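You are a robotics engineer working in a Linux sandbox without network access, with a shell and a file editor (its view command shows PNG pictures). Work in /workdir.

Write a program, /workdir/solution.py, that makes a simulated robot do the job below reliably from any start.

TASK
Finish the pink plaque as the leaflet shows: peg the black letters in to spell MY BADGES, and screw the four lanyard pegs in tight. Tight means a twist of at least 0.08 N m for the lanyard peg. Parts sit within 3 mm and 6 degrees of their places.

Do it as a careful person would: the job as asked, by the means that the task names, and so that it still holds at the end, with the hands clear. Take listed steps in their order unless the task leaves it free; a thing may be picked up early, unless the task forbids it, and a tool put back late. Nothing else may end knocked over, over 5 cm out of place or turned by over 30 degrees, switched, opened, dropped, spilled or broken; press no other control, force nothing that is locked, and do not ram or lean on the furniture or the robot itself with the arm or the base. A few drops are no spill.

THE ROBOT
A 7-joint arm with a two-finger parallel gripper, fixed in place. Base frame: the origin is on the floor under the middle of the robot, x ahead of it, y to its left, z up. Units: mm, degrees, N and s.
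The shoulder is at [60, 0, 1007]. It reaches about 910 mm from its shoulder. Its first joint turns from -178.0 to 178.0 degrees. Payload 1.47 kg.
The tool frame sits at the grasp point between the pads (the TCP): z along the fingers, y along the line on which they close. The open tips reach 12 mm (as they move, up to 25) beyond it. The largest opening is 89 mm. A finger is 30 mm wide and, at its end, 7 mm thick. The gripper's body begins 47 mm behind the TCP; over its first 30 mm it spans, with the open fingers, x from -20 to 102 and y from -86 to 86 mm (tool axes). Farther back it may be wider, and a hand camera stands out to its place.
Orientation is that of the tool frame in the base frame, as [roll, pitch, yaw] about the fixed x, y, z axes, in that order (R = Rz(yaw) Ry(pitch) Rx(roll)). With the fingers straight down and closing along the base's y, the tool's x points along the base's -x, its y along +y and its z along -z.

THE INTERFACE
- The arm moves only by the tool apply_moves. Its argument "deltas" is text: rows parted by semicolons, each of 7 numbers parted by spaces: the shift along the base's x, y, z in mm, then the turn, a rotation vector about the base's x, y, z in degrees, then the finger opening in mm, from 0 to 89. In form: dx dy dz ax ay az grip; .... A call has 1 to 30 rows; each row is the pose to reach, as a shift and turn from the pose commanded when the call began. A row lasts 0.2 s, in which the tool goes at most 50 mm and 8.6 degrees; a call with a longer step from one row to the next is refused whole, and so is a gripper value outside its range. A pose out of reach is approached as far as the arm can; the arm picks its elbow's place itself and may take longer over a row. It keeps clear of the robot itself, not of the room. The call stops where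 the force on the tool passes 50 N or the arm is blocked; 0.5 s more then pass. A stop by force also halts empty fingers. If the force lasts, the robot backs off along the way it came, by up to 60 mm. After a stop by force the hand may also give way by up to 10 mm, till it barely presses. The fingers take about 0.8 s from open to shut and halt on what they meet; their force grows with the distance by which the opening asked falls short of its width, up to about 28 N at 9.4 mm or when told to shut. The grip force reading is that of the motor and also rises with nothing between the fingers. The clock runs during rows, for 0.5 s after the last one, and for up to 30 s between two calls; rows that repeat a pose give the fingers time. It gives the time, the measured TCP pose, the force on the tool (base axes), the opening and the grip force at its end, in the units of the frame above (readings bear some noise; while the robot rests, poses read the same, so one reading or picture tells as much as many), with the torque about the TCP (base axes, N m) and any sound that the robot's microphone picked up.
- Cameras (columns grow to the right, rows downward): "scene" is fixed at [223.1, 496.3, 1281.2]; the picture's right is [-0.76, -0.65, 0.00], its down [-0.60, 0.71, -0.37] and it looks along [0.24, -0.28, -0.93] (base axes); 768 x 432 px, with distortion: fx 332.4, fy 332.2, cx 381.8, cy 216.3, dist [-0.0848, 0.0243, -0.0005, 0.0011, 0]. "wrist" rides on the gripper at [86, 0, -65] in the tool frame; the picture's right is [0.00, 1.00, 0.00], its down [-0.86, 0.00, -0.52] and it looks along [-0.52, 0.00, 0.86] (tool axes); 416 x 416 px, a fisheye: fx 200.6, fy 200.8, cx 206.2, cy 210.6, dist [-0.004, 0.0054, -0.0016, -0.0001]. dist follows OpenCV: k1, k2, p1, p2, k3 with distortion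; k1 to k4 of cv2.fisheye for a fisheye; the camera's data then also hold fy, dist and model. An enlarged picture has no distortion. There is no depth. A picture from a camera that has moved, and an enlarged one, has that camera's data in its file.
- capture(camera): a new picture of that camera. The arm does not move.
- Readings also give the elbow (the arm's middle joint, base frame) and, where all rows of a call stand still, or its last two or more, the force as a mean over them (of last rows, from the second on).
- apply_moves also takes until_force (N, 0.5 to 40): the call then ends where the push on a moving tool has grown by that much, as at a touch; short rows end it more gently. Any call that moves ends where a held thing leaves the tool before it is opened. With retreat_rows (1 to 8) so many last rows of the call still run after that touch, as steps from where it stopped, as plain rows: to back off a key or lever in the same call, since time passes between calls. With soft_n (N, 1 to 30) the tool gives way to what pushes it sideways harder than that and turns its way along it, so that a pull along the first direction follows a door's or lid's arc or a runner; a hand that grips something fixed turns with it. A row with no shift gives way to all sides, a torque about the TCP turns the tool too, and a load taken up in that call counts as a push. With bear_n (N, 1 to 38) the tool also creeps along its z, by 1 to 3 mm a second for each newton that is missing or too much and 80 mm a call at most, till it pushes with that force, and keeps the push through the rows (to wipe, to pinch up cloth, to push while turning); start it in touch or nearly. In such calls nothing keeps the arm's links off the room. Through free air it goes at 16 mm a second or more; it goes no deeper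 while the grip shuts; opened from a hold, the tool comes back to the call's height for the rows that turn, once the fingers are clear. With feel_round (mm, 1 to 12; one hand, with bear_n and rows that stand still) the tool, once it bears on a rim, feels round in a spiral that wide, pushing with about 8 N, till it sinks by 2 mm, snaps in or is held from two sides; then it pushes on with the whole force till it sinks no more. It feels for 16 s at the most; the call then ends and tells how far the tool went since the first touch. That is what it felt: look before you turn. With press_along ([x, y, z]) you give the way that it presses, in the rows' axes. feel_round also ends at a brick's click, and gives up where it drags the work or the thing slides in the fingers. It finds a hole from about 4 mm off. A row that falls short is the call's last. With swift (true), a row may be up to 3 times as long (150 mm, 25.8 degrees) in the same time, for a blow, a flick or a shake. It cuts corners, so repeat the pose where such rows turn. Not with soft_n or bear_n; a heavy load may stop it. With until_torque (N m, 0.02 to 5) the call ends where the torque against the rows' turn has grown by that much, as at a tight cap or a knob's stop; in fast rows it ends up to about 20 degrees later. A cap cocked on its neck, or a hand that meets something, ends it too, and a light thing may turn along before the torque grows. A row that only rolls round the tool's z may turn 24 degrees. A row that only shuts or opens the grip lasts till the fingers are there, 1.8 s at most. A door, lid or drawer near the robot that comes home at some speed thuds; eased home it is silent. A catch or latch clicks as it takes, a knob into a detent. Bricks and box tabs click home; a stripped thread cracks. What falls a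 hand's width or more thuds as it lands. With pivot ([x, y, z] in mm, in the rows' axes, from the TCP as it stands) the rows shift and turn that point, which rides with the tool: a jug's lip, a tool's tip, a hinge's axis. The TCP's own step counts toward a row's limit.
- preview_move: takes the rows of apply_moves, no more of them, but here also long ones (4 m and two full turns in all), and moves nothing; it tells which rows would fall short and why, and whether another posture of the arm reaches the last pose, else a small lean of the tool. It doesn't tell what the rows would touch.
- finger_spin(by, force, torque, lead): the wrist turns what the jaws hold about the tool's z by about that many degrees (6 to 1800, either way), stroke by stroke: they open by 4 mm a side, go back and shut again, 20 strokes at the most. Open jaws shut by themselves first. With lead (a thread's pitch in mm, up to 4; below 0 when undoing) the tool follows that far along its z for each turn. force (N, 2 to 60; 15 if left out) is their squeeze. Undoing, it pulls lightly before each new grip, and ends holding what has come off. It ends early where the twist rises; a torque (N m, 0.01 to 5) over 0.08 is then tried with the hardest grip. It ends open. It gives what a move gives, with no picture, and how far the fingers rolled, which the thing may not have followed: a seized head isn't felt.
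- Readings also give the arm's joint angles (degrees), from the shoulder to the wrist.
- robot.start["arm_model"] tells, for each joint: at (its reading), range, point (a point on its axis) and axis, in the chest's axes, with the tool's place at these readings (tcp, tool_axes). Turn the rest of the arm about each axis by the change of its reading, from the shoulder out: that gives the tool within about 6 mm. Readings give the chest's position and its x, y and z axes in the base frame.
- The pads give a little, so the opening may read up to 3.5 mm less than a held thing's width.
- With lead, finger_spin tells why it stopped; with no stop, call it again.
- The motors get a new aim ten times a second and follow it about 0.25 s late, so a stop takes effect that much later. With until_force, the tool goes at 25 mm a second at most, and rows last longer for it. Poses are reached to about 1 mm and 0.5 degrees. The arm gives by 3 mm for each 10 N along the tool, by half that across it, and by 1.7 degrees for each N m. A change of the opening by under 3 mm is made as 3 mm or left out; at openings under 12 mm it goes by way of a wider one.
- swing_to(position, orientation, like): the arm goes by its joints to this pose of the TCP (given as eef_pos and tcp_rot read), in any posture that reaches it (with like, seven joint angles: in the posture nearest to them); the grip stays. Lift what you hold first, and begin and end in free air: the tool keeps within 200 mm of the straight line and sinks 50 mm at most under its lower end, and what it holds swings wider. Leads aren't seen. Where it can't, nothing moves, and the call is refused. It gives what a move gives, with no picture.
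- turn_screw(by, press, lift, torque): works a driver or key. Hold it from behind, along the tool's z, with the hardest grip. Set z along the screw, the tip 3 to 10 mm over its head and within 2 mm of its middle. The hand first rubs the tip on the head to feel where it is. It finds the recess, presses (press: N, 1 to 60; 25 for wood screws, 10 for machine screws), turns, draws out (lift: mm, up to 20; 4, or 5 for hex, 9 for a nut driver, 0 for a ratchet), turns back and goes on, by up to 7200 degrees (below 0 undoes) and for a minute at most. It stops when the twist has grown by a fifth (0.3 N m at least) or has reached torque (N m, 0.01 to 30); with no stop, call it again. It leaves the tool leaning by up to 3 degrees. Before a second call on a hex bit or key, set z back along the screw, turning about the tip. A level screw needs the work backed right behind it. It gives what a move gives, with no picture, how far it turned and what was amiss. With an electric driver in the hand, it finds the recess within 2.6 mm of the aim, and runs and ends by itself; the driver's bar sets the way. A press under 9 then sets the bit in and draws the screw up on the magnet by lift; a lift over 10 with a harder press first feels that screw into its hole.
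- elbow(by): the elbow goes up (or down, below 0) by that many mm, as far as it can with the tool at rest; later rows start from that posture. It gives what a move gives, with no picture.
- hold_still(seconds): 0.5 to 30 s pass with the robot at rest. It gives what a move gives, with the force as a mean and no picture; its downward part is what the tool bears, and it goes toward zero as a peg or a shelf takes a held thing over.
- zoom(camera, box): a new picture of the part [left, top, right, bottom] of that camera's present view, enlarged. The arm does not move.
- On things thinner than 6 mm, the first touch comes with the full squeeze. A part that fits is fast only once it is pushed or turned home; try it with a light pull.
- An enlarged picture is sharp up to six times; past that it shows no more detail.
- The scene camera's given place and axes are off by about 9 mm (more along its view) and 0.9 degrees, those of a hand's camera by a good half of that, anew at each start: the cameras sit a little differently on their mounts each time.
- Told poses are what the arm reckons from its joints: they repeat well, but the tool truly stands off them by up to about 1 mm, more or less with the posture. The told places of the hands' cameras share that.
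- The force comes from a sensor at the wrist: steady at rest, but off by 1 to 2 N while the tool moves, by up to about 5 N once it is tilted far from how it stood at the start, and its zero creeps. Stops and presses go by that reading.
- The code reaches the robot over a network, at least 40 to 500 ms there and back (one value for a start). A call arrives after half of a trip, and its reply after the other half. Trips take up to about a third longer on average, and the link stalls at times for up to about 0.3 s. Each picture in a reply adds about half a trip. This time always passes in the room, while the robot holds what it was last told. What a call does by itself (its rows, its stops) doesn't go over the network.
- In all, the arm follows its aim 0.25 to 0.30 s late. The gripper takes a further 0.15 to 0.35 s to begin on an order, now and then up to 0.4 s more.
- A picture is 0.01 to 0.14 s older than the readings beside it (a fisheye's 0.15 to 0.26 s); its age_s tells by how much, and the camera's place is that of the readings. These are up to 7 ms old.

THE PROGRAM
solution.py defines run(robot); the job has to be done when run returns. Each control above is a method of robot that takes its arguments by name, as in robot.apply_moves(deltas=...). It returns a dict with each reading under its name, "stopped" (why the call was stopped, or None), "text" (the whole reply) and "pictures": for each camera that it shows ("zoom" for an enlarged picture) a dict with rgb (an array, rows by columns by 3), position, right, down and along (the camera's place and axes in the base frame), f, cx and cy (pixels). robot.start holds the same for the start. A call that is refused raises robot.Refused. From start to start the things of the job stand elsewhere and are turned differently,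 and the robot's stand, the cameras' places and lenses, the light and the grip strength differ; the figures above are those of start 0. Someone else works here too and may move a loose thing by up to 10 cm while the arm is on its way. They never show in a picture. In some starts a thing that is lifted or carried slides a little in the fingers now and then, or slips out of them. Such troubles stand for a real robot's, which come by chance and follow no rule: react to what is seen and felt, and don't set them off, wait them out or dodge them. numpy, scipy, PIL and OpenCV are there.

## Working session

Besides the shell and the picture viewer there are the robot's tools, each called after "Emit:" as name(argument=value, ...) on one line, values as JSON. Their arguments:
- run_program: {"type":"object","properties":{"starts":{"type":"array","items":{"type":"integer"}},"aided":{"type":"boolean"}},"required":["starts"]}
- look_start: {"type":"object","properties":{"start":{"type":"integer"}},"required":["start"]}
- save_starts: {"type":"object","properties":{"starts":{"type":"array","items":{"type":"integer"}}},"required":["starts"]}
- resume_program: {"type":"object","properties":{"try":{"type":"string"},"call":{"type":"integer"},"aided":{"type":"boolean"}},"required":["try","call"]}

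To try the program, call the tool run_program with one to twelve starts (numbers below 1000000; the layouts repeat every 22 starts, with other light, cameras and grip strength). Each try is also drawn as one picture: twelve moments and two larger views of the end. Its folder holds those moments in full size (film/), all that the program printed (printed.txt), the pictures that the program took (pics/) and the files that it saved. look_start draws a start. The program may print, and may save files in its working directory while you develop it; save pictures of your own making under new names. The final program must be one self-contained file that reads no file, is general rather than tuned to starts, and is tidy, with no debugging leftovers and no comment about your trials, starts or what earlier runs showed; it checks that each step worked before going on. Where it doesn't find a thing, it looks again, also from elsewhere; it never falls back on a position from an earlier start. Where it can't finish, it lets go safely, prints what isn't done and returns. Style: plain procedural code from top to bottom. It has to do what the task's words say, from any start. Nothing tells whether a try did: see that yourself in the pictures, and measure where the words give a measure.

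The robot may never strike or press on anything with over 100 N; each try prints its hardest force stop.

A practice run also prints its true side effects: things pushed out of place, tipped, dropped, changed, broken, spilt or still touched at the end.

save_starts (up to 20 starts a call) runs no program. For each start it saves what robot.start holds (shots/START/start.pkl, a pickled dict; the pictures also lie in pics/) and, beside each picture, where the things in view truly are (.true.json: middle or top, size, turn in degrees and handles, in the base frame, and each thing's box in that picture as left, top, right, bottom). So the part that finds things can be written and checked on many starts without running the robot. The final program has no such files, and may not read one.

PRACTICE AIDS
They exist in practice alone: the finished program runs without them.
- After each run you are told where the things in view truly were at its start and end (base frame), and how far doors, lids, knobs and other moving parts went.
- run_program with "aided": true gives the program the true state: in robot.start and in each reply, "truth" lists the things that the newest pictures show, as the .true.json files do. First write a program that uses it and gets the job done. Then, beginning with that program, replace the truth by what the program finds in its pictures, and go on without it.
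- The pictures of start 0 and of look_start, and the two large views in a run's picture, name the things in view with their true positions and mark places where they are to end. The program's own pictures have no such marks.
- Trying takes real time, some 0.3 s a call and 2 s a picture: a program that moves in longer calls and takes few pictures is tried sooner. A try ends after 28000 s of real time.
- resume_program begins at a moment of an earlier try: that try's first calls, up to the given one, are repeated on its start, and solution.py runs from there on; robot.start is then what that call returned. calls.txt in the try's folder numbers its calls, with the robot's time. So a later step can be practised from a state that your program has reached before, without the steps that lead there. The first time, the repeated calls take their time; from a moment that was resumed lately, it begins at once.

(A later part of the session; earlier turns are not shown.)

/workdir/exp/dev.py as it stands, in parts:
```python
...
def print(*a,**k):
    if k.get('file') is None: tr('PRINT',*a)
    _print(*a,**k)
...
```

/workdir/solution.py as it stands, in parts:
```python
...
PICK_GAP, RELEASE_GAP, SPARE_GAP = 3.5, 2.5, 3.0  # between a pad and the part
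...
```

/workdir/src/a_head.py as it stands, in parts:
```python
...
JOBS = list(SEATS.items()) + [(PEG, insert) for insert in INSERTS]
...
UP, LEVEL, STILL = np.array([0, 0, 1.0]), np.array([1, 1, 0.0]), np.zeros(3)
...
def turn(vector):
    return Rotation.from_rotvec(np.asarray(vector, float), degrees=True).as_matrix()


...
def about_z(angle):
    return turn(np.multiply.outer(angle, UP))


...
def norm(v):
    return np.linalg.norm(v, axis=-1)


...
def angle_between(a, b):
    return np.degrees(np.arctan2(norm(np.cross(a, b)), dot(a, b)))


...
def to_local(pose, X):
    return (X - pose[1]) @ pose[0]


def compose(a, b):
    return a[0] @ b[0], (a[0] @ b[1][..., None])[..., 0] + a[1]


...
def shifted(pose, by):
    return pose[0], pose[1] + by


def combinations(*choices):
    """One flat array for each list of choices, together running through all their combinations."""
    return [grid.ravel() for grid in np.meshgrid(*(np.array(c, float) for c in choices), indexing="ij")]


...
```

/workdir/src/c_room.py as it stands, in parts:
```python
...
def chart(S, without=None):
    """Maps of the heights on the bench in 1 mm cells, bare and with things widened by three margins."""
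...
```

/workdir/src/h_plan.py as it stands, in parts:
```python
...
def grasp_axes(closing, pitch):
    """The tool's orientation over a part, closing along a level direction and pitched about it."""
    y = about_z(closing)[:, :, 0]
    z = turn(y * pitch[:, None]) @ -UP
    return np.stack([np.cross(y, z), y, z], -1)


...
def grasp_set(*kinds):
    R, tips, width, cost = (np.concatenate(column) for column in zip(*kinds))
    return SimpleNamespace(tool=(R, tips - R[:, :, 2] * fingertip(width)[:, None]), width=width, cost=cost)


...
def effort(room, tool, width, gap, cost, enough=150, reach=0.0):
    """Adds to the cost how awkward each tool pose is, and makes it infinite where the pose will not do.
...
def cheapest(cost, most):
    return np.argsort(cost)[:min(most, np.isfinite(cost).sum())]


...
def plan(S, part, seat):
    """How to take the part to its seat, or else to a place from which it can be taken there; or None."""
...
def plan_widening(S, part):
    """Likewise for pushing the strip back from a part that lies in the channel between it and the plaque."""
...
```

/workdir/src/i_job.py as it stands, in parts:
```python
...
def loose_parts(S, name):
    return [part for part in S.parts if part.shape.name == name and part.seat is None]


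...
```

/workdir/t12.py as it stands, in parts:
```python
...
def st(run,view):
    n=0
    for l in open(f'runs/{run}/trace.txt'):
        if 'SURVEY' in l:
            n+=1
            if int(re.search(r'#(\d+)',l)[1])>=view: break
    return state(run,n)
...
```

```bash
cd /workdir; cat src/i_job.py; cat t23.py
```

```text
# ---------------------------------------------------------------- handling a part


def widest_gap(room, tool, width, gaps):
    return next((gap for gap in gaps if fits(room, tool, np.float64(width), gap)), None)


def inspect(S, move):
    """Brings the open hand over the part and looks at it from two heights; tells whether it is turned as was thought."""
    part, room = move.part, chart(S)
    tool = compose(part.pose, move.grasp)
    set_grip(S, 89)
    travel(S, shifted(tool, 100 * unit(way_in(tool[0]) - tool[0][:, 2])), room)
    far = look(S, middle_of(part), 95)
    refresh(S, [part], [far])
    if not is_known(S, part):
        raise Setback("it is not where it was")
    find_parts(S, [far], keep=part)
    tool = compose(part.pose, move.grasp)
    if norm(turn_of(tool[0] @ S.R.T)) > 25:
        return False
    stops = [shifted(tool, height * way_in(tool[0])) for height in range(35, 101, 10)]
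    stop = next((stop for stop in stops if hand_room(room, stop, np.float64(89)) > 6), stops[-1])
    if not glide(S, stop[1], stop[0], until_force=6):
        raise Setback("the hand met something")
    near = look(S, middle_of(part), 45)
    refresh(S, [part], [far, near])
    if not is_known(S, part) or fit_shape(part.shape, part.pose, [near], (1,), others=all_but(S.parts, part))[1] < 0.3:
        S.parts = all_but(S.parts, part)
        raise Setback("it is not where it was")
    return norm(turn_of(part.pose[0] @ move.grasp[0] @ S.R.T)) < 25


def pick_up(S, move):
    """Grips the part and lifts it clear; tells whether the grasp still fitted what was seen from near."""
    part, room = move.part, chart(S, move.part)
    tools = [shifted(compose(part.pose, move.grasp), rise * UP) for rise in (0, 0.7, 1.4)]
    gaps = [widest_gap(room, tool, move.width, (6.5, 5, PICK_GAP, 2.7)) for tool in tools]
    (R, p), gap = max(zip(tools, gaps), key=lambda choice: choice[1] or 0)
    if gap is None or joints_for((R, p))[1] > 1.15:
        return False
    S.grip = min(move.width + 2 * gap, 89)
    glide(S, p + 25 * way_in(R), R, settle=4)
    if not glide(S, p, R, until_force=5):
        if norm(S.p - p) > 3:
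            raise Setback("the hand met something")
        glide(S, S.p + 0.6 * UP)
    set_grip(S, 0)
    if not move.width - 7 < S.width < move.width + 4:
        raise Setback("the grip missed")
    S.parts, S.origin, part.seat = all_but(S.parts, part), part.pose, None
    S.load, S.load_width, S.in_hand = part, S.width, compose(invert((S.R, S.p)), part.pose)
    if not glide(S, S.p + 14 * way_in(R), step=5, settle=0, until_force=10):
        raise Setback("it is caught")
    glide(S, S.p + 20 * way_in(R), settle=0)
    return True


def measure_load(S):
    """Finds how the part sits in the fingers; it may have slid or swung."""
    view = look(S, to_world(compose((S.R, S.p), S.in_hand), S.load.shape.middle), 44)

    def fit(in_hand, reaches=REACHES):
        return fit_shape(S.load.shape, compose(view.tool, in_hand), [view], reaches, others=S.parts, stiff=0.15)

    # A shining wall shows a second edge, so the narrow search is trusted more than the wide one.
    narrow, wide = fit(S.in_hand, REACHES[4:]), fit(S.in_hand)
    pose, share = wide if wide[1] > narrow[1] + 0.05 else narrow
    pads, to_beat = fingertip(S.width) * UP, share + 0.15
    for swung, slid in zip(*combinations((0, -12, 12, -24, 24), (0, 6))):
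        if share > 0.72:
            break
        R = turn([0, swung, 0])
        other = fit(compose((R, pads - R @ pads + slid * UP), S.in_hand))
        if other[1] > max(share, to_beat):
            pose, share = other
    if share < 0.4:
        # Against a dark background little of the outline shows: enough to bear out a place, but not to find one.
        pose, share = narrow
    if share < 0.25:
        raise Setback("its place in the fingers cannot be made out")
    S.in_hand = compose(invert(view.tool), pose)


def let_go(S):
    room, part, S.load = chart(S), S.load, None
    gap = widest_gap(room, (S.R, S.p + 1.5 * UP), S.width, (6.5, 5, 3.5)) or RELEASE_GAP
    part.pose = compose((S.R, S.p), S.in_hand)
    S.parts.append(part)
    set_grip(S, S.width + 1 + 2 * gap)
    glide(S, S.p + 45 * way_in(S.R), step=10)


def lay_down(S, pose):
    """Lowers the load to about this pose, till it touches, and lets it go."""
    R, p = compose(pose, invert(S.in_hand))
    travel(S, (R, p + 25 * UP), chart(S))
    glide(S, p - 12 * UP, step=3, until_force=3)
    let_go(S)


def push_clear(S, part):
    """Slides a part that no grasp fits to an open place on the bench, or else the strip a little way off it."""
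    middle, room = middle_of(part), chart(S)
    aim(S, room, middle, middle + S.bench[0] @ (0, -30, 230))
    slide = plan_push(S, part, look(S, middle, 170))
    push = slide or plan_widening(S, part)
    if push is None:
        raise Setback("no grasp was found")
    (R, p), way = push
    set_grip(S, 0)
    travel(S, (R, p + 35 * UP), room)
    if not glide(S, p, R, until_force=4):
        raise Setback("the hand met something")
    glide(S, p + way, step=5, until_force=4 if slide else 12)
    went = (S.p - p) * LEVEL
    glide(S, S.p - 3 * unit(way))
    glide(S, S.p + 50 * UP)
    if slide:
        part.pose = shifted(part.pose, went)
        survey_round(S, middle_of(part), part)
    else:
        survey_bench(S)


def tool_for_seat(S, seat):
    """The tool pose that holds the load upright in its seat."""
    R = S.plaque[0]
    if S.load.shape.name == PEG:
        R = S.R @ S.in_hand[0]
        R = turn(turn_onto(R[:, 2], UP)) @ R
    return compose((R, to_world(S.plaque, seat)), invert(S.in_hand))


def touch_down(S, seat, offset):
    """Lowers the load over its seat till it touches; returns how far it then stands above the seat."""
    R, p = tool_for_seat(S, seat)
    for _ in range(4):
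        glide(S, p + offset + 11.5 * UP, R)
        if norm((S.p - p - offset) * LEVEL) < 0.2 and norm(turn_of(R @ S.R.T)) < 0.4:
            break
    for force in (2.5, 4):
        glide(S, S.p * LEVEL + (p - 2.5) * UP, step=2, until_force=force)
        if S.p[2] - p[2] < 1:
            break
    return S.p[2] - p[2]


def insert(S, move, seat):
    """Puts the dowels or the stud of the load into the plaque and lets go."""
    room, peg = chart(S), S.load.shape.name == PEG
    travel(S, shifted(compose(move.target, invert(S.in_hand)), 35 * UP), room)
    measure_load(S)
    matched, stray = track_plaque(S, look(S, to_world(S.plaque, seat), 110), 1)
    if stray > matched + 1:
        raise Setback("the plaque has moved")
    face, ring = None, about_z(np.arange(0, 360, 60))[:, :, 0] * (1.2 if peg else 0.8)
    for tries, offset in enumerate([STILL, *ring, *(2 * ring)]):
        hover = shifted(tool_for_seat(S, seat), 13 * UP)
        if hand_room(room, hover, np.float64(S.width)) < -1 or joints_for(hover)[1] > 1.2:
            raise Setback("it sits badly in the fingers")
        if norm(turn_of(hover[0] @ S.R.T)) > 20:
            travel(S, hover, room)
        if peg and face is None:
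            # The stud sinks under 3 mm into an insert, so the face beside it is felt first.
            face = touch_down(S, seat, -9 * S.plaque[0][:, 1])
            glide(S, S.p + 4 * UP, settle=0)
        glide(S, hover[1], hover[0])
        measure_load(S)
        if touch_down(S, seat, offset) < (face - (1.8 if tries < 7 else 1.3) if peg else 4.5):
            return let_go(S)
        glide(S, S.p + 5 * UP, settle=0)
    raise Setback("it would not go into its holes")


def check_letter(S, part, seat):
    """Looks whether the letter lies flat in its seat, and presses it home if it stands proud."""
    for _ in range(3):
        set_grip(S, 89)
        track_plaque(S, look(S, to_world(S.plaque, seat), 110), 2)
        refresh(S, [part], [look(S, middle_of(part), 50)])
        assign_seats(S)
        if part.seat is None or not is_known(S, part):
            raise Setback("it did not stay in its holes")
        _, height, angle = seat_error(S, part, seat)
        if height < 1.8 and angle < 3:
            return
        p = dowel_places(part).mean(0) * LEVEL + (S.plaque[1][2] + THICK + fingertip(0)) * UP
        set_grip(S, 0)
        R = turn(turn_onto(S.R[:, 2], -UP)) @ S.R
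        R = R if joints_for((R, p))[1] < 1 else S.R
        glide(S, p + 25 * UP, R)
        glide(S, p - 2 * UP, step=3, until_force=7)
        glide(S, S.p + 35 * UP)
    raise Setback("it stands proud of the plaque")


def screw_in(S, part, seat):
    """Takes the peg that stands in an insert from above and turns it till it is tight."""
    room, spins = chart(S, part), np.arange(155, -166, -10)
    grip = (25 + fingertip(26)) * UP
    p = to_world(S.plaque, seat) + grip
    free = hand_room(room, (hand_axes(p + 0 * spins[:, None], -UP + 0 * spins[:, None], spins), p), np.float64(42)) > 0
    # Short strokes keep the camera from swinging into the leaflet.
    stroke = 1000 if free.all() else max(10 * np.argmin(free) - 25, 40)
    set_grip(S, 60)
    travel(S, (hand_axes(p, -UP, 120.0), p + 45 * UP), chart(S))
    view = look(S, middle_of(part), 42)
    refresh(S, [part], [view])
    assign_seats(S)
    if part.seat is None or not is_known(S, part):
        raise Setback("it did not stay in its insert")
    height = UNSCREWED if seat_error(S, part, seat)[1] > 4 else max(seat_error(S, part, seat)[1], 0)
    foot = onto_plane(view, project(view, part.pose[1][None]), S.plaque[1][2] + height)[0]
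    p = foot - height * part.pose[0][:, 2] * LEVEL + grip
    S.grip = 42
    for _ in range(2):
        glide(S, p + 20 * UP, hand_axes(p, -UP, 120.0))
    if not glide(S, p, until_force=5):
        raise Setback("the hand met something")
    rolled, tight = 0, False
    for _ in range(2400 // stroke + 1):
        reply = note(S, S.robot.finger_spin(by=int(stroke), torque=TIGHT, lead=PITCH))
        S.grip, rolled, tight = S.width, rolled + reply["fingers rolled"], "twist" in (reply["stopped"] or "")
        if tight or rolled > 1900:
            break
    set_grip(S, 50)
    glide(S, S.p + 40 * UP)
    part.pose = shifted(part.pose, -min(rolled / 360 * PITCH, height) * UP)
    refresh(S, [part], [look(S, middle_of(part), 42)])
    if not tight or not is_known(S, part) or seat_error(S, part, seat)[1] > 2:
        raise Setback("it did not screw down")
    move_plaque(S, shifted(S.plaque, (part.pose[1] - to_world(S.plaque, seat)) * LEVEL))
    part.pose = part.pose[0], to_world(S.plaque, seat)


# ---------------------------------------------------------------- the job

MOST_SETBACKS = 9  # for one part


def seated(S, job):
    return next((part for part in S.parts if part.seat == job), None)


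def loose_parts(S, name):
    return [part for part in S.parts if part.shape.name == name and part.seat is None]


def choose_move(S, name, seat):
    """The best move for any loose part of that name, or None; one that lies on the plaque comes first."""
    if not loose_parts(S, name):
        survey_bench(S)
    if not loose_parts(S, name):
        raise Setback(f"the {name} was not found")
    moves = [move for move in (plan(S, part, seat) for part in loose_parts(S, name)) if move is not None]
    return min(moves, default=None, key=lambda move: (not over_plaque(S, middle_of(move.part), 0), not move.final, move.cost))


def shun(S, move):
    """Makes grasps like one that failed less likely to be chosen."""
    R = GRASPS[move.part.shape.name].tool[0]
    alike = (angle_between(R[:, :, 1], move.grasp[0][:, 1]) < 12) & (angle_between(R[:, :, 2], move.grasp[0][:, 2]) < 12)
    S.shunned[move.part.shape.name] = S.shunned.get(move.part.shape.name, 0) + alike


def attempt(step, S, *arguments):
    """Runs a step; tells whether it went without a setback."""
    try:
        step(S, *arguments)
    except (Setback, S.robot.Refused) as trouble:
        print(f"Setback in {step.__name__}: {trouble}.")
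        return False
    return True


def put_back(S, pose):
    glide(S, S.p + 15 * UP)
    lay_down(S, pose)


def free_hand(S):
    """Puts down what is still held, where it came from or else below the hand, and takes the hand up."""
    if S.load is not None:
        attempt(put_back, S, S.origin)
    if S.load is not None:
        attempt(put_back, S, compose((S.R, S.p - 60 * UP), S.in_hand))
    if S.load is not None:
        let_go(S)
    if S.grip < S.width - 3:
        set_grip(S, S.width + 8)
    if S.p[2] < S.table + 100:
        glide(S, S.p + 50 * way_in(S.R))


def seat_part(S, job):
    """Brings a part to its seat, by way of other places if need be, and makes it fast there."""
    name, seat = JOBS[job]
    for _ in range(8):
        if seated(S, job) is not None:
            S.move = None
            return (screw_in if name == PEG else check_letter)(S, seated(S, job), seat)
        look_at_seat(S, seat)
        S.move = move = choose_move(S, name, seat)
        if move is None:
            push_clear(S, loose_parts(S, name)[S.surveys % len(loose_parts(S, name))])
            continue
        if not (inspect(S, move) and pick_up(S, move)):
            continue
        if move.final:
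            insert(S, move, seat)
            move.part.seat = job
        else:
            lay_down(S, move.target)
            survey_round(S, middle_of(move.part), move.part)
    raise Setback(f"the {name} does not get to its seat")


def do_job(S, job):
    """Seats one part; after each setback it looks round and tries again. Tells whether it worked."""
    for _ in range(min(6, MOST_SETBACKS - S.setbacks[job])):
        S.move = None
        if attempt(seat_part, S, job):
            return True
        S.setbacks[job] += 1
        place = S.p
        attempt(free_hand, S)
        if S.move is not None:
            shun(S, S.move)
        if S.setbacks[job] % 3:
            attempt(survey_round, S, place, S.move and S.move.part)
        else:
            attempt(survey_bench, S)
    return False


def is_home(S, job):
    part = seated(S, job)
    return part is not None and np.all(np.array(seat_error(S, part, JOBS[job][1])) < (2.5, 2.5, 5))


def finish(S, jobs):
    """Works till a look along the plaque shows these jobs done, or for three rounds."""
    for _ in range(3):
        if S.done.issuperset(jobs):
            return
        S.done |= {job for job in jobs if job not in S.done and do_job(S, job)}
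        attempt(survey_plaque, S)
        S.done = {job for job in S.done if is_home(S, job)}


def get_bearings(S):
    find_plaque(S)
    measure_camera(S)
    survey_bench(S)


def withdraw(S):
    free_hand(S)
    aim(S, chart(S), S.plaque[1], on_bench(S, 0, -160, 350))


def run(robot):
    S = SimpleNamespace(robot=robot, grip=89.0, mount=np.zeros(6), table=BENCH_HEIGHT, plaque=None, bench=None,
                        leaflet=None, racks={}, parts=[], clutter=[], surveys=0,
                        move=None, load=None, origin=None, shunned={}, setbacks=[0] * len(JOBS), done=set())
    note(S, robot.start)
    if any(attempt(get_bearings, S) for _ in range(3)):
        finish(S, range(len(SEATS)))
        finish(S, range(len(JOBS)))
        attempt(withdraw, S)
    missing = [name for job, (name, _) in enumerate(JOBS) if job not in S.done]
    print("Not done: " + ", ".join(missing) if missing else "All letters are in and all pegs are tight.")
from t12 import *
for run,view,job,ln in (('023_start88',220,11,222),('023_start97',263,11,265),('023_start109',229,11,231)):
    S=st(run,view); name,seat=JOBS[job]; part=loose_parts(S,name)[0]; r=plan_widening(S,part); LOG,_=load(run)
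    print(run,to_local(S.bench,middle_of(part)).round(1),'axis',(part.pose[0][:,2]@S.bench[0]).round(2),'edge',to_local(S.bench,to_world(part.pose,part.shape.cloud))[:,1].max().round(1))
    S.racks['strip']=(shifted(S.racks['strip'][0],r[1]*0.9),S.racks['strip'][1]); m=plan(S,part,seat); print('   then',m and (m.final,m.width,round(m.cost,1)))
    g=GRASPS[name]; room=chart(S,part); c=effort(room,compose(part.pose,g.tool),g.width,PICK_GAP,g.cost,99999); k=cheapest(c,99999); print('   picks',np.unique(g.width[k].round(),return_counts=True),'laid',len(laid_poses(S,room,part.shape,LYING)[0]))
    p=plan_push(S,part,vw(LOG[ln-1])); print('   push',p and (to_local(S.bench,p[0][1]).round(),(p[1]@S.bench[0]).round()))
```

```bash
cd /workdir; export OMP_NUM_THREADS=1 OPENBLAS_NUM_THREADS=1; cat t12.py; time timeout 500 python3 t23.py; cat src/c_room.py
```

```text
from dbg import *
import core,sys,re
def st(run,view):
    n=0
    for l in open(f'runs/{run}/trace.txt'):
        if 'SURVEY' in l:
            n+=1
            if int(re.search(r'#(\d+)',l)[1])>=view: break
    return state(run,n)
if __name__=='__main__':
  for run,view,job in (('019_start45',143,9),('019_start63',154,10)):
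    S=st(run,view); name,seat=JOBS[job]; part=[p for p in loose_parts(S,name) if middle_of(p)[2]>762][0]
    m=plan(S,part,seat); print(run,m.final,np.round(middle_of(part)),np.round(part.pose[0][:,2],2),np.round(to_world(m.target,part.shape.middle)),np.round(m.target[0][:,2],2), 'low',to_world(part.pose,part.shape.cloud)[:,2].min())
    g=GRASPS[name]; room=chart(S,part); T=goals(S,part,seat)
    for pose in (part.pose,m.target):
        c=effort(room,compose(pose,g.tool),g.width,PICK_GAP,g.cost,99999); k=cheapest(c,99999); lean=angle_between(g.tool[0][k][:,:,2],-UP)
        print(len(k),'seat lean min',np.sort(lean)[:8].round(), 'rank of <60',np.flatnonzero(lean<62)[:10])
        gg,t=pairs(k,np.arange(36)); c2=effort(room,compose(some(T,t),some(g.tool,gg)),g.width[gg],RELEASE_GAP,c[gg],99999)
        ok=np.unique(gg[np.isfinite(c2)]); sight=angle_between(HEAD*UP-compose(g.tool,(np.eye(3),CAMERA_AT))[1],-UP)
        print('  feasible',len(ok),[(int(np.flatnonzero(k==i)[0]),round(angle_between(g.tool[0][i][:,2],-UP)),round(sight[i])) for i in ok][:12])
023_start88 [ 96.4 -92.3  11.6] axis [-0.99  0.04  0.14] edge -79.1
   then (False, np.float64(50.0), np.float64(5.3))
   picks (array([50.]), array([2])) laid 144
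   push None
023_start97 [ 73.  -91.9  12.2] axis [ 0.99 -0.1   0.13] edge -79.9
   then None
   picks (array([], dtype=float64), array([], dtype=int64)) laid 144
   push None
023_start109 [ 93.9 -87.3  11.7] axis [-0.99 -0.08  0.13] edge -75.1
   then None
   picks (array([], dtype=float64), array([], dtype=int64)) laid 144
   push None
# ---------------------------------------------------------------- room for the hand

# Boxes (low corner, high corner): a finger's are measured from the middle of its pad's end.
FINGER = np.array([((-15, 0, -20), (15, 7, 0)), ((-15, 0, -40), (15, 14, -20)), ((-17, 0, -75), (17, 30, -40))], float)
BODY = np.array([((-20, -86, -80), (20, 86, -47)), ((20, -22, -115), (106, 22, -47)), ((-58, -20, -128), (-42, 20, -86)),
                 ((-42, -62, -190), (42, 62, -77)), ((-52, -52, -300), (52, 52, -190))], float)
CHART_CORNER, CHART_CELLS = np.array([-400, -600]), 1600


def box_skin(box, step):
    X = np.column_stack(combinations(*(np.linspace(a, b, int(np.ceil((b - a) / step)) + 1) for a, b in box.T)))
    return X[((X == box[0]) | (X == box[1])).any(1)]


TIP_SKIN = box_skin(FINGER[0], 3.5)
FINGER_SKIN = np.vstack([box_skin(FINGER[1], 7), box_skin(FINGER[2], 10)])
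BODY_SKIN = np.vstack([box_skin(box, 18) for box in BODY])


def fingertip(opening):
    """How far the tips reach beyond the TCP; the fingers swing on 55 mm links."""
    return np.sqrt(55 ** 2 - (opening / 2 - 8.94) ** 2) - 30.04


def on_fingers(X, opening):
    """Points given for one finger, on both fingers and in the tool frame."""
    one = X + np.stack([0 * opening, opening / 2, fingertip(opening)], -1)[..., None, :]
    return np.concatenate([one, one * [1, -1, 1]], -2)


def chart_cells(X):
    cell = np.clip(np.rint(X[..., :2] - CHART_CORNER).astype(int), 0, CHART_CELLS - 1)
    return cell[..., 1], cell[..., 0]


def disc(radius):
    return cv2.getStructuringElement(cv2.MORPH_ELLIPSE, (2 * radius + 1, 2 * radius + 1))


def rectangle(size):
    return np.array([(1, 1), (1, -1), (-1, -1), (-1, 1)]) * size[:2] / 2


def leaflet_top(S, X):
    """The height of the tent-shaped leaflet over the points; till it is found, it may be anywhere behind the plaque."""
    if S.leaflet is None:
        rise = 2 * (to_local(S.bench, X)[..., 1] - 85)
    else:
        inside = LEAFLET_SIZE[:2] / 2 + 10 - abs(to_local(S.leaflet, X)[..., :2])
        rise = np.minimum(12 * inside[..., 0], inside[..., 1] * 2 * LEAFLET_SIZE[2] / LEAFLET_SIZE[1])
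    return S.table + np.clip(rise, 0, LEAFLET_SIZE[2] + 15)


def chart(S, without=None):
    """Maps of the heights on the bench in 1 mm cells, bare and with things widened by three margins."""
    heights = np.full((CHART_CELLS, CHART_CELLS), S.table, np.float32)
    slabs = list(S.racks.values()) + [(S.plaque, np.vstack([PLAQUE_END, -PLAQUE_END]))] * (S.plaque is not None)
    for pose, corners in slabs:
        cells = chart_cells(corners @ pose[0][:, :2].T + pose[1])
        cv2.fillPoly(heights, [np.column_stack(cells[::-1]).astype(np.int32)], float(pose[1][2]))
    for X in [to_world(part.pose, part.shape.cloud) for part in S.parts if part is not without] + S.clutter:
        np.maximum.at(heights, chart_cells(X), X[:, 2])
    if S.bench is not None:
        x, y = np.meshgrid(*(np.arange(0, CHART_CELLS, 4) + 1.5 + c for c in CHART_CORNER))
        heights = np.maximum(heights, cv2.resize(np.float32(leaflet_top(S, np.stack([x, y, 0 * x], -1))), heights.shape))
    tight = cv2.dilate(heights, disc(2))
    easy = cv2.dilate(tight, disc(4))
    return SimpleNamespace(bare=heights, tight=tight, easy=easy, wide=cv2.dilate(cv2.dilate(easy, disc(4)), disc(5)))


def headroom(heights, tool, X):
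    """The least height above the map of the points X, which ride with the tool."""
    W = X @ tool[0].swapaxes(-1, -2) + tool[1][..., None, :]
    return (W[..., 2] - heights[chart_cells(W)]).min(-1)


def hand_room(room, tool, opening):
    """What is to spare, in mm of height, under the hand at work among the things."""
    return np.minimum.reduce([headroom(room.tight, tool, on_fingers(TIP_SKIN, opening)) - 1.2,
                              headroom(room.easy, tool, on_fingers(FINGER_SKIN, opening)) - 3,
                              headroom(room.wide, tool, BODY_SKIN) - 7])


def travel_room(S, room, tool):
    """What is to spare under the hand and its load on the way; unseen parts are allowed for."""
    X = [BODY_SKIN, on_fingers(np.vstack([TIP_SKIN[::3], FINGER_SKIN[::2]]), np.float64(S.width))]
    if S.load is not None:
        X.append(to_world(S.in_hand, S.load.shape.cloud[::3]))
    return headroom(np.maximum(room.wide, S.table + 34), tool, np.vstack(X)) - (12 if S.load else 22)


real	0m9.643s
user	0m7.870s
sys	0m1.702s
```

```bash
cd /workdir; cat src/a_head.py src/b_shapes.py src/d_arm.py
```

```text
"""Pegs the letters MY BADGES into the pink plaque and screws in the four lanyard pegs.

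Units are mm, degrees and N. A pose is a pair (R, t), in the base frame unless said otherwise; most
functions also take stacks of poses. S holds the robot, its last readings and what has been seen.
"""
from types import SimpleNamespace

import cv2
import numpy as np
from scipy import ndimage
from scipy.spatial import cKDTree
from scipy.spatial.transform import Rotation

# ---------------------------------------------------------------- the kit


def arc(cx, cy, rx, ry, start, end):
    return [(cx + rx * np.cos(a), cy + ry * np.sin(a)) for a in np.radians(np.linspace(start, end, 33))]


# A letter is a union of round-ended strokes and serifs; its frame lies on its back face.
STROKE, SERIF, THICK, DOWEL = 5.8, 3.8, 12.0, 8.0
GLYPHS = {
    "M": ([[(-18, -20), (-18, 20), (0, -8), (18, 20), (18, -20)]],
          [[(-22, -22), (-13, -22)], [(13, -22), (22, -22)]]),
    "Y": ([[(-15, 20), (0, 0), (15, 20)], [(0, 0), (0, -20)]],
          [[(-20, 22), (-10, 22)], [(10, 22), (20, 22)], [(-7, -22), (7, -22)]]),
    "B": ([[(0, 1), (0, 20)] + arc(15, 10.5, 9.5, 9.5, 90, -90),
           arc(16, -9.5, 10.5, 10.5, 90, -90) + [(0, -20), (0, 1), (16, 1)]],
          [[(-5, 21), (0, 21)], [(-5, -21), (0, -21)]]),
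    "A": ([[(-16, -20), (0, 20), (16, -20)], [(-9, -8), (9, -8)]],
          [[(-21, -22), (-11, -22)], [(11, -22), (21, -22)]]),
    "D": ([[(0, 20)] + arc(11, 0, 17, 20, 90, -90) + [(0, -20), (0, 20)]],
          [[(-5, 21), (0, 21)], [(-5, -21), (0, -21)]]),
    "G": ([arc(0, 0, 17, 20, 45, 335) + [(16, -2), (4, -2)]],
          [[(13, 20), (13, 12)]]),
    "E": ([[(24, 20), (0, 20), (0, -20), (24, -20)], [(0, 0), (20, 0)]],
          [[(-6, 21), (0, 21)], [(-6, -21), (0, -21)], [(27, 21), (27, 14)], [(27, -21), (27, -13)]]),
    "S": ([arc(0, 10, 12, 10, 25, 262) + arc(0, -10, 12.5, 10, 80, -155)],
          [[(12, 20), (12, 12)], [(-13, -20), (-13, -12)]]),
}
DOWELS = {"M": [(-18, 12), (18, -12)], "Y": [(-12, 16), (0, -16)], "B": [(0, 14), (0, -14)],
          "A": [(-14, -15), (0, 17)], "D": [(0, -14), (28, 0)], "G": [(-17, 0), (14, -2)],
          "E": [(0, 16), (20, -20)], "S": [(0, 20), (0, -20)]}
# The half turn that leaves a letter's outline nearly the same.
TWINS = {**dict.fromkeys("MYA", (0, 180, 0)), **dict.fromkeys("BDGE", (180, 0, 0)), "S": (0, 0, 180)}

# The plaque's frame lies in the middle of its face, x along the words.
PLAQUE_SIZE = np.array([531, 154, 19.0])
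PLAQUE_END = np.array([(238, 77), (240, 56), (258, 34), (266, 10), (266, -10), (258, -34), (240, -56), (238, -77)])
SEATS = {name: np.array([x, 26.0, 0]) for name, x in zip("MYBADGES", (-183, -127, -67, -4, 36, 98, 136, 191))}
INSERTS = np.array([(x, -42.0, 0) for x in (-165, -55, 55, 165)])
# Each hole's dark bore begins under a small countersink.
HOLES = np.array([SEATS[name] + (x, y, -0.85) for name in SEATS for x, y in DOWELS[name]])
MARKS = np.vstack([HOLES, INSERTS])

# The lanyard peg's frame lies under its foot, z towards the head; the profile is (height, radius).
PEG_PROFILE = np.array([(0, 0), (0, 8.95), (3, 8.95), (8, 6.15), (18, 5.45), (24, 6.95), (27, 12.45),
                        (28.5, 12.95), (37, 12.95), (40, 10.95), (41.5, 5.95), (42, 0)])
STUD, PITCH, HEAD = 8.0, 1.5, 32.5
LYING = 82.0  # the tilt of a peg that lies on its side
UNSCREWED = 6.0  # the foot's height when the stud just stands in an insert
TIGHT = 0.15  # N m
PEG = "lanyard peg"
JOBS = list(SEATS.items()) + [(PEG, insert) for insert in INSERTS]

STRIP_SIZE, BLOCK_SIZE, LEAFLET_SIZE = np.array([(586, 76, 16), (86, 86, 16), (420, 193, 265)], float)
STRIP_HOLES = np.array([(-271.5, -3), (-240.7, 0), (-191.8, 16.1), (-197.8, -11.3), (-113.8, 19.4),
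                        (-104.3, -19.4), (-52.9, 13.6), (-19.7, -14), (21.7, 13.4), (48.3, -18),
                        (100.7, 17.4), (107, -16.1), (170.5, -16), (196.6, 1.4), (238.6, -11.6), (259.5, 16.5)])
BLOCK_HOLES = np.array([(-25.0, -25), (-25, 25), (25, -25), (25, 25)])

# ---------------------------------------------------------------- the robot

SHOULDER = np.array([60.0, 0, 1007])
UPPER_ARM, FOREARM, WRIST_OFFSET, HAND_LENGTH = 297.7, 351.2, 76.0, 247.0
CAMERA_AT = np.array([86.3, 0, -64.6])
CAMERA_AXES = np.array([[0, 1, 0], [-0.8565, 0, -0.5161], [-0.5161, 0, 0.8565]]).T
UP, LEVEL, STILL = np.array([0, 0, 1.0]), np.array([1, 1, 0.0]), np.zeros(3)
BENCH_HEIGHT = 740.0  # only for the first look; the height is then measured


class Setback(Exception):
    """A step did not work out."""


# ---------------------------------------------------------------- geometry


def turn(vector):
    return Rotation.from_rotvec(np.asarray(vector, float), degrees=True).as_matrix()


def turn_of(R):
    return Rotation.from_matrix(R).as_rotvec(degrees=True)


def about_z(angle):
    return turn(np.multiply.outer(angle, UP))


def dot(a, b):
    return (a * b).sum(-1)


def norm(v):
    return np.linalg.norm(v, axis=-1)


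def unit(v):
    return v / np.maximum(norm(v), 1e-9)[..., None]


def wrap(angle):
    return (angle + 180) % 360 - 180


def heading(v):
    return np.degrees(np.arctan2(v[..., 1], v[..., 0]))


def angle_between(a, b):
    return np.degrees(np.arctan2(norm(np.cross(a, b)), dot(a, b)))


def angle_about(axis, a, b):
    return np.degrees(np.arctan2(dot(np.cross(a, b), axis), dot(a, b)))


def turn_onto(a, b):
    """The shortest rotation vector that takes direction a to b."""
    return unit(np.cross(a, b)) * angle_between(a, b)[..., None]


def to_world(pose, X):
    return X @ pose[0].T + pose[1]


def to_local(pose, X):
    return (X - pose[1]) @ pose[0]


def compose(a, b):
    return a[0] @ b[0], (a[0] @ b[1][..., None])[..., 0] + a[1]


def invert(pose):
    return pose[0].T, -pose[0].T @ pose[1]


def some(poses, k):
    return poses[0][k], poses[1][k]


def shifted(pose, by):
    return pose[0], pose[1] + by


def combinations(*choices):
    """One flat array for each list of choices, together running through all their combinations."""
    return [grid.ravel() for grid in np.meshgrid(*(np.array(c, float) for c in choices), indexing="ij")]


def gauss_newton(residuals, x, robust, rounds=6):
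    """Least squares; the first `robust` residuals lose weight beyond 2.5."""
    x = np.array(x, float)
    for k in range(rounds):
        r = residuals(x)
        J = np.array([(residuals(x + 1e-3 * e) - r) / 1e-3 for e in np.eye(len(x))]).T
        w = np.ones(len(r))
        if k >= 2:
            w[:robust] = 1 / np.sqrt(1 + (r[:robust] / 2.5) ** 2)
        x += np.linalg.lstsq(J * w[:, None], -r * w, rcond=None)[0]
    return x, residuals(x)[:robust]


# ---------------------------------------------------------------- shapes of the parts

GRID = 0.25


def stroke_distance(strokes, P):
    start, along = strokes[:, :2], strokes[:, 2:4] - strokes[:, :2]
    w = P[:, None] - start
    t = np.clip((w * along).sum(-1) / np.maximum((along ** 2).sum(-1), 1e-9), 0, 1)
    return (norm(w - t[..., None] * along) - strokes[:, 4]).min(1)


def letter_shape(name):
    strokes = np.array([(*a, *b, radius) for lines, radius in zip(GLYPHS[name], (STROKE, SERIF))
                        for line in lines for a, b in zip(line, line[1:])], float)
    g = np.arange(-45, 45.01, GRID)
    solid = np.array([stroke_distance(strokes, np.column_stack([g, np.full(len(g), y)])) < 0 for y in g])
    loops = cv2.findContours(solid.astype(np.uint8), cv2.RETR_LIST, cv2.CHAIN_APPROX_NONE)[0]
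    rim = np.vstack([loop[::2, 0] for loop in loops]) * GRID - 45
    for _ in range(3):
        d = stroke_distance(strokes, rim)
        normals = unit(np.column_stack([stroke_distance(strokes, rim + e) - d for e in 1e-3 * np.eye(2)]))
        rim = rim - d[:, None] * normals
    face = np.argwhere(solid[::12, ::12])[:, ::-1] * 12 * GRID - 45
    cloud = np.vstack([np.column_stack([rim[::4], np.full(len(rim[::4]), z)]) for z in (0, 4, 8, THICK)]
                      + [np.column_stack([face, np.full(len(face), THICK)]), [(x, y, -DOWEL) for x, y in DOWELS[name]]])
    middle = np.append((rim.min(0) + rim.max(0)) / 2, THICK / 2)
    # A letter stands on the sides towards which its centre of mass lies lowest.
    height = ((rim - face.mean(0)) @ about_z(np.arange(360))[:, :2, 0].T).max(0)
    sides = np.flatnonzero(height == ndimage.minimum_filter1d(height, 61, mode="wrap"))
    return SimpleNamespace(name=name, solid=solid, rim=rim, normals=normals, cloud=cloud, middle=middle, sides=sides)


def peg_shape():
    sides = unit(np.diff(PEG_PROFILE, axis=0)) @ [[0, 1], [-1, 0]]
    flanks = np.array([(*(a + t * (b - a)), *side) for a, b, side in zip(PEG_PROFILE, PEG_PROFILE[1:], sides)
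                       for t in np.linspace(0, 1, int(norm(b - a) / 0.7) + 2)[1:-1]])
    ridges = np.array([(*corner, angle, heading(above), heading(below))
                       for corner, below, above in zip(PEG_PROFILE[1:], sides, sides[1:]) for angle in range(0, 360, 5)])
    rings = [(h, np.interp(h, *PEG_PROFILE[1:].T)) for h in (0, 3, 8, 14, 20, 24, 27, 31, 34, 37, 40, 41.5)]
    cloud = np.array([about_z(a) @ (r, 0, h) for h, r in rings + [(-4, 3), (-STUD, 3)] for a in range(0, 360, 20)])
    return SimpleNamespace(name=PEG, flanks=flanks, ridges=ridges, cloud=cloud, middle=np.array([0, 0, 24.0]), sides=[0])


SHAPES = {name: letter_shape(name) for name in GLYPHS}
SHAPES[PEG] = peg_shape()


def tipped(shape, tilt, side, yaws):
    """Orientations of a part that is tipped from upright towards one of its sides, and the height of its middle."""
    R = turn(tilt * about_z(side + 90)[:, 0])
    return about_z(yaws) @ R, ((shape.middle - shape.cloud) @ R[2]).max()


def contains(shape, X):
    z = X[..., 2]
    if shape.name == PEG:
        return (z > 0) & (np.hypot(X[..., 0], X[..., 1]) < np.interp(z, *PEG_PROFILE[1:].T))
    cell = np.clip(np.rint((X[..., :2] + 45) / GRID).astype(int), 0, len(shape.solid) - 1)
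    return (z > 0.3) & (z < THICK - 0.5) & shape.solid[cell[..., 1], cell[..., 0]]


def rays_meet(shape, eye, X):
    """Whether the lines from eye through the points X meet the shape (all in its frame)."""
    d = unit(X - eye)
    nearest = (d @ (shape.middle - eye))[:, None]
    if shape.name == PEG:
        t = nearest + np.linspace(-26, 26, 36)
    else:
        faces = (np.array([0.4, THICK - 0.6]) - eye[2]) / np.where(abs(d[:, 2:]) < 1e-3, 1e-3, d[:, 2:])
        t = np.linspace(*np.clip(faces, nearest - 30, nearest + 30).T, 10, axis=1)
    return contains(shape, eye + t[..., None] * d[:, None]).any(1)


def peg_outline(shape, eye):
    h, r, nh, nr = shape.flanks.T
    c = (r + nh * (h - eye[2]) / np.maximum(nr, 1e-6)) / max(norm(eye[:2]), 1e-6)
    seen = abs(c) < 1
    a = np.radians(heading(eye)) + np.concatenate([np.arccos(c[seen]), -np.arccos(c[seen])])
    h, r, nh, nr = np.tile(shape.flanks[seen].T, 2)
    X, out = np.column_stack([r * np.cos(a), r * np.sin(a), h]), np.column_stack([nr * np.cos(a), nr * np.sin(a), nh])
    h, r, a, above, below = shape.ridges.T
    radial = np.column_stack([np.cos(np.radians(a)), np.sin(np.radians(a)), 0 * a])
    ridge = r[:, None] * radial + h[:, None] * UP
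    across = unit(np.cross(np.cross(UP, radial), ridge - eye))
    across *= np.sign(dot(across, radial))[:, None]
    seen = (above < angle_between(UP, across)) & (angle_between(UP, across) < below)
    return np.vstack([X, ridge[seen]]), np.vstack([out, across[seen]])


def letter_outline(shape, eye):
    rim, n = shape.rim, shape.normals
    flat = np.column_stack([n, np.zeros(len(n))])
    out = unit(np.cross(np.cross(UP, flat), np.column_stack([rim, np.full(len(rim), THICK / 2)]) - eye))
    out *= np.sign(dot(out, flat))[:, None]
    bevels = np.array([(-0.7, THICK), (0, THICK - 0.7), (0, 0.5), (-0.5, 0)])
    inset, z = bevels[(np.column_stack([dot(out, flat), out[:, 2]]) @ bevels.T).argmax(1)].T
    edge_on = np.flatnonzero(abs(dot(unit(rim - eye[:2]), n)) < 0.07)[:30]
    walls = [np.column_stack([rim[edge_on], np.full(len(edge_on), height)]) for height in (2, 6, 10)]
    return np.vstack([np.column_stack([rim + inset[:, None] * n, z])] + walls), np.vstack([out] + 3 * [flat[edge_on]])


def outline(shape, eye, every=1):
    """Points of the shape's outline as seen from eye, with the outward direction at each."""
    X, out = (v[::every] for v in (peg_outline if shape.name == PEG else letter_outline)(shape, eye))
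    # Narrow gaps lie in shadow and show no edge.
    free = ~np.any([rays_meet(shape, eye, X + gap * out) for gap in (0.4, 1.5, 4, 7)], axis=0)
    return X[free], out[free]


# ---------------------------------------------------------------- moving the arm


def posture(p, z):
    """The arm with its elbow straight up, for the TCP at p and the fingers along z.

    Returns the first six joint angles, the tool's x with the last joint at 0, and the strain:
    0 for an easy pose and over 1 for one that is out of reach or awkward."""
    flange = p - HAND_LENGTH * z - SHOULDER
    x = forearm = unit(unit(flange * LEVEL) - 0.6 * UP)
    for _ in range(10):
        x, before = unit(forearm - dot(forearm, z)[..., None] * z), x
        wrist = flange - WRIST_OFFSET * x
        out, span, line = unit(wrist * LEVEL), np.clip(norm(wrist), 100, 648.8), angle_between(UP, wrist)
        upper = line - np.degrees(np.arccos((UPPER_ARM ** 2 + span ** 2 - FOREARM ** 2) / (2 * UPPER_ARM * span)))
        lower = line + np.degrees(np.arccos((FOREARM ** 2 + span ** 2 - UPPER_ARM ** 2) / (2 * FOREARM * span)))
        slope = np.radians(lower + 12.75)[..., None]
        forearm = out * np.sin(slope) + UP * np.cos(slope)
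    roll = angle_about(forearm, np.cross(UP, out), np.cross(forearm, z))
    bend = angle_between(forearm, z)
    q = np.stack([heading(out), upper - 10.16, 0 * upper, lower - upper + 22.91, roll, bend], -1)
    strain = np.maximum.reduce([(span - 612) / 28, (300 - span) / 60, (200 - norm(wrist * LEVEL)) / 70, (38 - bend) / 16,
                                (bend - 95) / 25, (abs(roll) - 85) / 30, (abs(heading(out)) - 92) / 14,
                                (BENCH_HEIGHT + 160 - SHOULDER[2] - wrist[..., 2]) / 30, 50 * norm(x - before), 0 * span])
    return q, x, strain


def hand_axes(p, z, spin):
    """The tool's orientation with the last joint at spin."""
    x = posture(p, z)[1]
    x = x * np.cos(np.radians(spin))[..., None] + np.cross(z, x) * np.sin(np.radians(spin))[..., None]
    return np.stack([x, np.cross(z, x), z], -1)


def joints_for(tool):
    """The seven joint angles and the strain for a tool pose."""
    R, p = tool
    q, x, strain = posture(p, R[..., 2])
    spin = angle_about(R[..., 2], x, R[..., 0])
    return np.concatenate([q, spin[..., None]], -1), np.maximum(strain, (abs(spin) - 145) / 18)


def outward(p):
    return unit((p - SHOULDER) * LEVEL)


def note(S, reply):
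    S.reply, S.width, S.force = reply, float(reply["width"]), np.array(reply["ft_force"], float)
    S.p = np.array(reply["eef_pos"], float)
    S.R = Rotation.from_euler("xyz", reply["tcp_rot"], degrees=True).as_matrix()
    if S.load is not None and S.width < S.load_width - 6:
        S.load = None
        raise Setback("it slipped out of the fingers")
    return reply


def send(S, rows, **options):
    """Runs rows of (shift, turn) with the present grip."""
    text = ";".join(" ".join(f"{v:.3f}" for v in (*shift, *spin, S.grip)) for shift, spin in rows)
    return note(S, S.robot.apply_moves(deltas=text, **options))


def rest(S, rows=2):
    return send(S, rows * [(STILL, STILL)])


def set_grip(S, opening):
    S.grip = float(np.clip(opening, 0, 89))
    return rest(S, 4)


def glide(S, p, R=None, step=25.0, settle=2, **options):
    """A short straight move; tells whether it ran to its end."""
    shift, spin = p - S.p, STILL if R is None else turn_of(R @ S.R.T)
    n = int(np.clip(np.ceil(max(norm(shift) / step, norm(spin) / 6)), 1, 30 - settle))
    rows = [(shift * min(k / n, 1), spin * min(k / n, 1)) for k in range(1, n + settle + 1)]
    return not send(S, rows, **options)["stopped"]


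def swing(S, p, z, spin):
    """A move by the joints, to p or to as near it as the arm gets."""
    places = p - np.arange(0, 200, 8)[:, None] * outward(p)
    q, _, strain = posture(places, z + 0 * places)
    k = np.argmax(strain < 1.15) if strain.min() < 1.15 else 0
    angles = Rotation.from_matrix(hand_axes(places[k], z, spin)).as_euler("xyz", degrees=True)
    try:
        note(S, S.robot.swing_to(position=places[k].tolist(), orientation=angles.tolist(), like=[*q[k].tolist(), spin]))
    except S.robot.Refused:
        raise Setback("the arm found no way")
    if norm(S.p - places[k]) > 15:
        raise Setback("the arm was stopped on its way")


def present_spin(S):
    """The last joint's angle once the elbow is straight up."""
    reading = S.reply["joint angles"][6]
    return np.clip(reading + wrap(joints_for((S.R, S.p))[0][6] - reading), -165, 165)


def travel(S, tool, room):
    """Goes to a tool pose along a line that is raised just enough to clear the things."""
    R, p = tool
    tilts, spins = turn_onto(-UP, np.array([S.R[:, 2], R[:, 2]])), (present_spin(S), joints_for(tool)[0][6])
    legs = int(np.ceil(max(norm((p - S.p) * LEVEL) / 140, norm(tilts[1] - tilts[0]) / 18, 1)))
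    s = np.linspace(0, 1, 12 * legs + 1)
    places, spin = S.p + s[:, None] * (p - S.p), spins[0] + s * (spins[1] - spins[0])
    z = turn(tilts[0] + s[:, None] * (tilts[1] - tilts[0])) @ -UP
    safe = places[:, 2] - travel_room(S, room, (hand_axes(places, z, spin), places))
    places[:, 2] = np.maximum(places[:, 2], safe.max())
    if places[0, 2] > S.p[2] + 4:
        glide(S, places[0], settle=0)
    for k in range(12, len(s), 12):
        swing(S, places[k], z[k], float(spin[k]))
    if not glide(S, p, R, **({"until_force": 8} if S.p[2] > p[2] + 8 else {})):
        raise Setback("the hand met something on its way down")


def aim(S, room, target, eye, spins=range(-150, 151, 15), leans=(0, 12, 24, 36), pitches=(0, 11, 22)):
    """Brings the camera to eye, or as near as the arm gets, with the target well in view."""
    bearing = heading(outward(eye))
    eye = SHOULDER + about_z(np.clip(bearing, -96, 96) - bearing) @ (eye - SHOULDER)
    back, lean, spin, pitch = combinations(range(0, 301, 20), leans, spins, pitches)
    eyes = eye - back[:, None] * outward(eye)
    z = outward(eye) * np.sin(np.radians(lean))[:, None] - UP * np.cos(np.radians(lean))[:, None]
    p = eyes
    for _ in range(3):
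        R = hand_axes(p, z, spin) @ turn(np.outer(pitch, [0, 1, 0]))
        p = eyes - R @ CAMERA_AT
    d = ((target - eyes)[:, None] @ R)[:, 0]
    along, across = np.degrees(np.arctan2(-d[:, 0], d[:, 2])), np.degrees(np.arcsin(unit(d)[:, 1]))
    cost = (back / 10 + lean / 8 + abs(spin - present_spin(S)) / 80
            + abs(along - 24) / 6 + np.maximum(abs(across) - 8, 0) / 4)
    strain = joints_for((R, p))[1]
    good = np.argsort(np.where(strain < 0.9, cost + strain, np.inf))[:min(300, (strain < 0.9).sum())]
    good = good[travel_room(S, room, (R[good], p[good])) > 0]
    if not len(good):
        raise Setback("there is no place to look from")
    travel(S, (R[good[0]], p[good[0]]), room)
```

```bash
cd /workdir; export OMP_NUM_THREADS=1 OPENBLAS_NUM_THREADS=1; cat core.py | head -5; cat dbg.py | head -30; cat > t24.py <<'E'
from t12 import *
for run,view,job,ln in (('023_start88',220,11,222),('023_start97',263,11,265),('023_start109',229,11,231)):
    S=st(run,view); name,seat=JOBS[job]; part=loose_parts(S,name)[0]; r=plan_widening(S,part)
    S.racks['strip']=(shifted(S.racks['strip'][0],r[1]*0.9),S.racks['strip'][1]); plan(S,part,seat)
    room=chart(S,part)
    print(run,'plaque in bench',to_local(S.bench,S.plaque[1]).round(1), 'strip',to_local(S.bench,S.racks['strip'][0][1]).round(1),'shift',norm(r[1]).round(1))
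    closing, flip, skew, roll, side,depth = combinations(range(0, 360, 10), (-90, 90), range(-24, 25, 6), (-8, 0, 8), (-12,-10,-8, -4, 0, 4, 8,10,12),(5,))
    R = grasp_axes(closing, 0 * flip + 90) @ about_z(flip + skew) @ turn(np.outer(roll, [1, 0, 0]))
    g=grasp_set((R, 17 * UP + R[:, :, 0] * side[:, None] + depth[:,None] * R[:, :, 2], np.full(len(R), 50.0),3 + abs(side) / 6 + abs(skew) / 12 + abs(roll) / 8))
    c=effort(room,compose(part.pose,g.tool),g.width,PICK_GAP,g.cost,99999); k=cheapest(c,99999)
    print(len(k)); 
    for i in k[:12]: print('   ',closing[i],flip[i],skew[i],roll[i],side[i],round(c[i],1), round(angle_between((part.pose[0]@g.tool[0][i])[:,2],-UP)))
E
timeout 500 python3 t24.py
```

```text
import glob,os
_d=os.path.dirname(os.path.abspath(__file__))
exec(compile(''.join(open(f).read() for f in sorted(glob.glob(_d+'/src/[a-y]_*.py'))),'core_cat','exec'))
from core import *
import pickle,json,glob,time
def overlay(view,items,reach=0.7,scale=1,gamma=0.7):
    im=np.ascontiguousarray((255*(view.rgb/255)**gamma).astype(np.uint8)); im=cv2.resize(im,None,fx=scale,fy=scale,interpolation=cv2.INTER_CUBIC)
    for shape,pose in items:
        X,out=outline(shape,to_local(pose,view.pose[1]))
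        if len(X)==0: continue
        W=to_world(pose,X); seen=in_sight(view,W)&in_sight(view,to_world(pose,X+reach*out))
        off,found=edge_offsets(view,W,out@pose[0].T,reach); tol=0.15+0.5*norm(pose[1]-view.pose[1])/view.f
        for u,s,f,o in zip(project(view,W),seen,found,off):
            col=(0,0,255) if not s else (255,0,0) if not f else (0,255,0) if abs(o)<tol else (255,255,0)
            cv2.circle(im,tuple(int(round((a+.5)*scale-.5)) for a in np.clip(u,-99,9999)),1 if scale>1 else 0,col,-1)
    return im
def sheet(ims,path='v/m.png',cols=4):
    h=max(i.shape[0] for i in ims); w=max(i.shape[1] for i in ims); cols=min(cols,len(ims))
    M=np.zeros((h*((len(ims)+cols-1)//cols),w*cols,3),np.uint8)
    for k,i in enumerate(ims): M[k//cols*h:k//cols*h+i.shape[0],k%cols*w:k%cols*w+i.shape[1]]=i if i.ndim==3 else i[...,None]
    cv2.imwrite(path,M[...,::-1])
def vw(e,mount=None):
    v=make_view(dict(rgb=e['rgb'],right=[1,0,0],down=[0,1,0],along=[0,0,1],f=e['f'],cx=e['centre'][0],cy=e['centre'][1],position=[0,0,0])); v.tool=e['tool']; v.opening=e['opening']; v.target=e['target']
    blind_to_fingers(mount_camera(SimpleNamespace(mount=e['mount'] if mount is None else mount),v),e['opening']); return v
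def load(run): return pickle.load(open(f'runs/{run}/log.pkl','rb'))
def true_start(k): return json.load(open(f'shots/{k%22}/pics/000_scene.true.json'))['things']
def dots(im,px,col,r=4):
    for u in px: cv2.circle(im,tuple(int(round(a)) for a in np.clip(u,-99,9999)),r,col,1)
    return im
def state(run,n):
    d=pickle.load(open(f'runs/{run}/state{n}.pkl','rb')); S=SimpleNamespace(**d); S.load=None; S.shunned={}
    S.parts=[SimpleNamespace(shape=SHAPES[a],pose=b,seat=c,score=2) for a,b,c in d['parts']]; return S
023_start88 plaque in bench [-1.1 -3.7 19.2] strip [ -51.6 -171.7   16. ] shift 30.0
26
    270.0 90.0 0.0 0.0 -10.0 4.7 8
    270.0 90.0 0.0 0.0 -12.0 5.0 8
    270.0 -90.0 0.0 0.0 10.0 5.3 8
    270.0 90.0 0.0 -8.0 -8.0 5.3 0
    270.0 90.0 6.0 0.0 -12.0 5.5 8
    280.0 90.0 6.0 0.0 -12.0 5.6 13
    270.0 -90.0 0.0 0.0 12.0 5.6 8
    270.0 90.0 0.0 -8.0 -10.0 5.7 0
    280.0 90.0 0.0 -8.0 -10.0 5.7 10
    270.0 90.0 0.0 -8.0 -12.0 6.0 0
    280.0 90.0 0.0 -8.0 -12.0 6.1 10
    270.0 90.0 -6.0 -8.0 -10.0 6.2 1
023_start97 plaque in bench [ 1.2 -1.7 19.1] strip [ -32.1 -173.1   16. ] shift 30.1
23
    270.0 -90.0 -6.0 0.0 -10.0 6.0 8
    270.0 -90.0 0.0 8.0 -10.0 6.1 0
    270.0 -90.0 -6.0 8.0 -8.0 6.2 1
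    270.0 -90.0 -6.0 0.0 -12.0 6.3 8
    270.0 -90.0 -12.0 0.0 -10.0 6.5 8
    270.0 -90.0 0.0 8.0 -12.0 6.5 0
    270.0 -90.0 -6.0 8.0 -10.0 6.5 1
    270.0 90.0 -6.0 -8.0 8.0 6.6 1
    270.0 -90.0 -12.0 0.0 -12.0 6.8 8
    270.0 -90.0 -6.0 8.0 -12.0 6.8 1
    270.0 -90.0 -12.0 8.0 -10.0 6.9 2
    270.0 90.0 -12.0 -8.0 10.0 6.9 2
023_start109 plaque in bench [-0.  -0.3 18.9] strip [ -32.9 -168.6   16. ] shift 29.5
6
    270.0 90.0 6.0 0.0 -12.0 5.5 7
    270.0 90.0 0.0 -8.0 -12.0 6.0 1
    270.0 90.0 6.0 -8.0 -10.0 6.2 1
    270.0 90.0 6.0 -8.0 -12.0 6.5 1
    270.0 -90.0 6.0 0.0 12.0 7.4 7
    260.0 90.0 6.0 -8.0 -12.0 8.0 9
```

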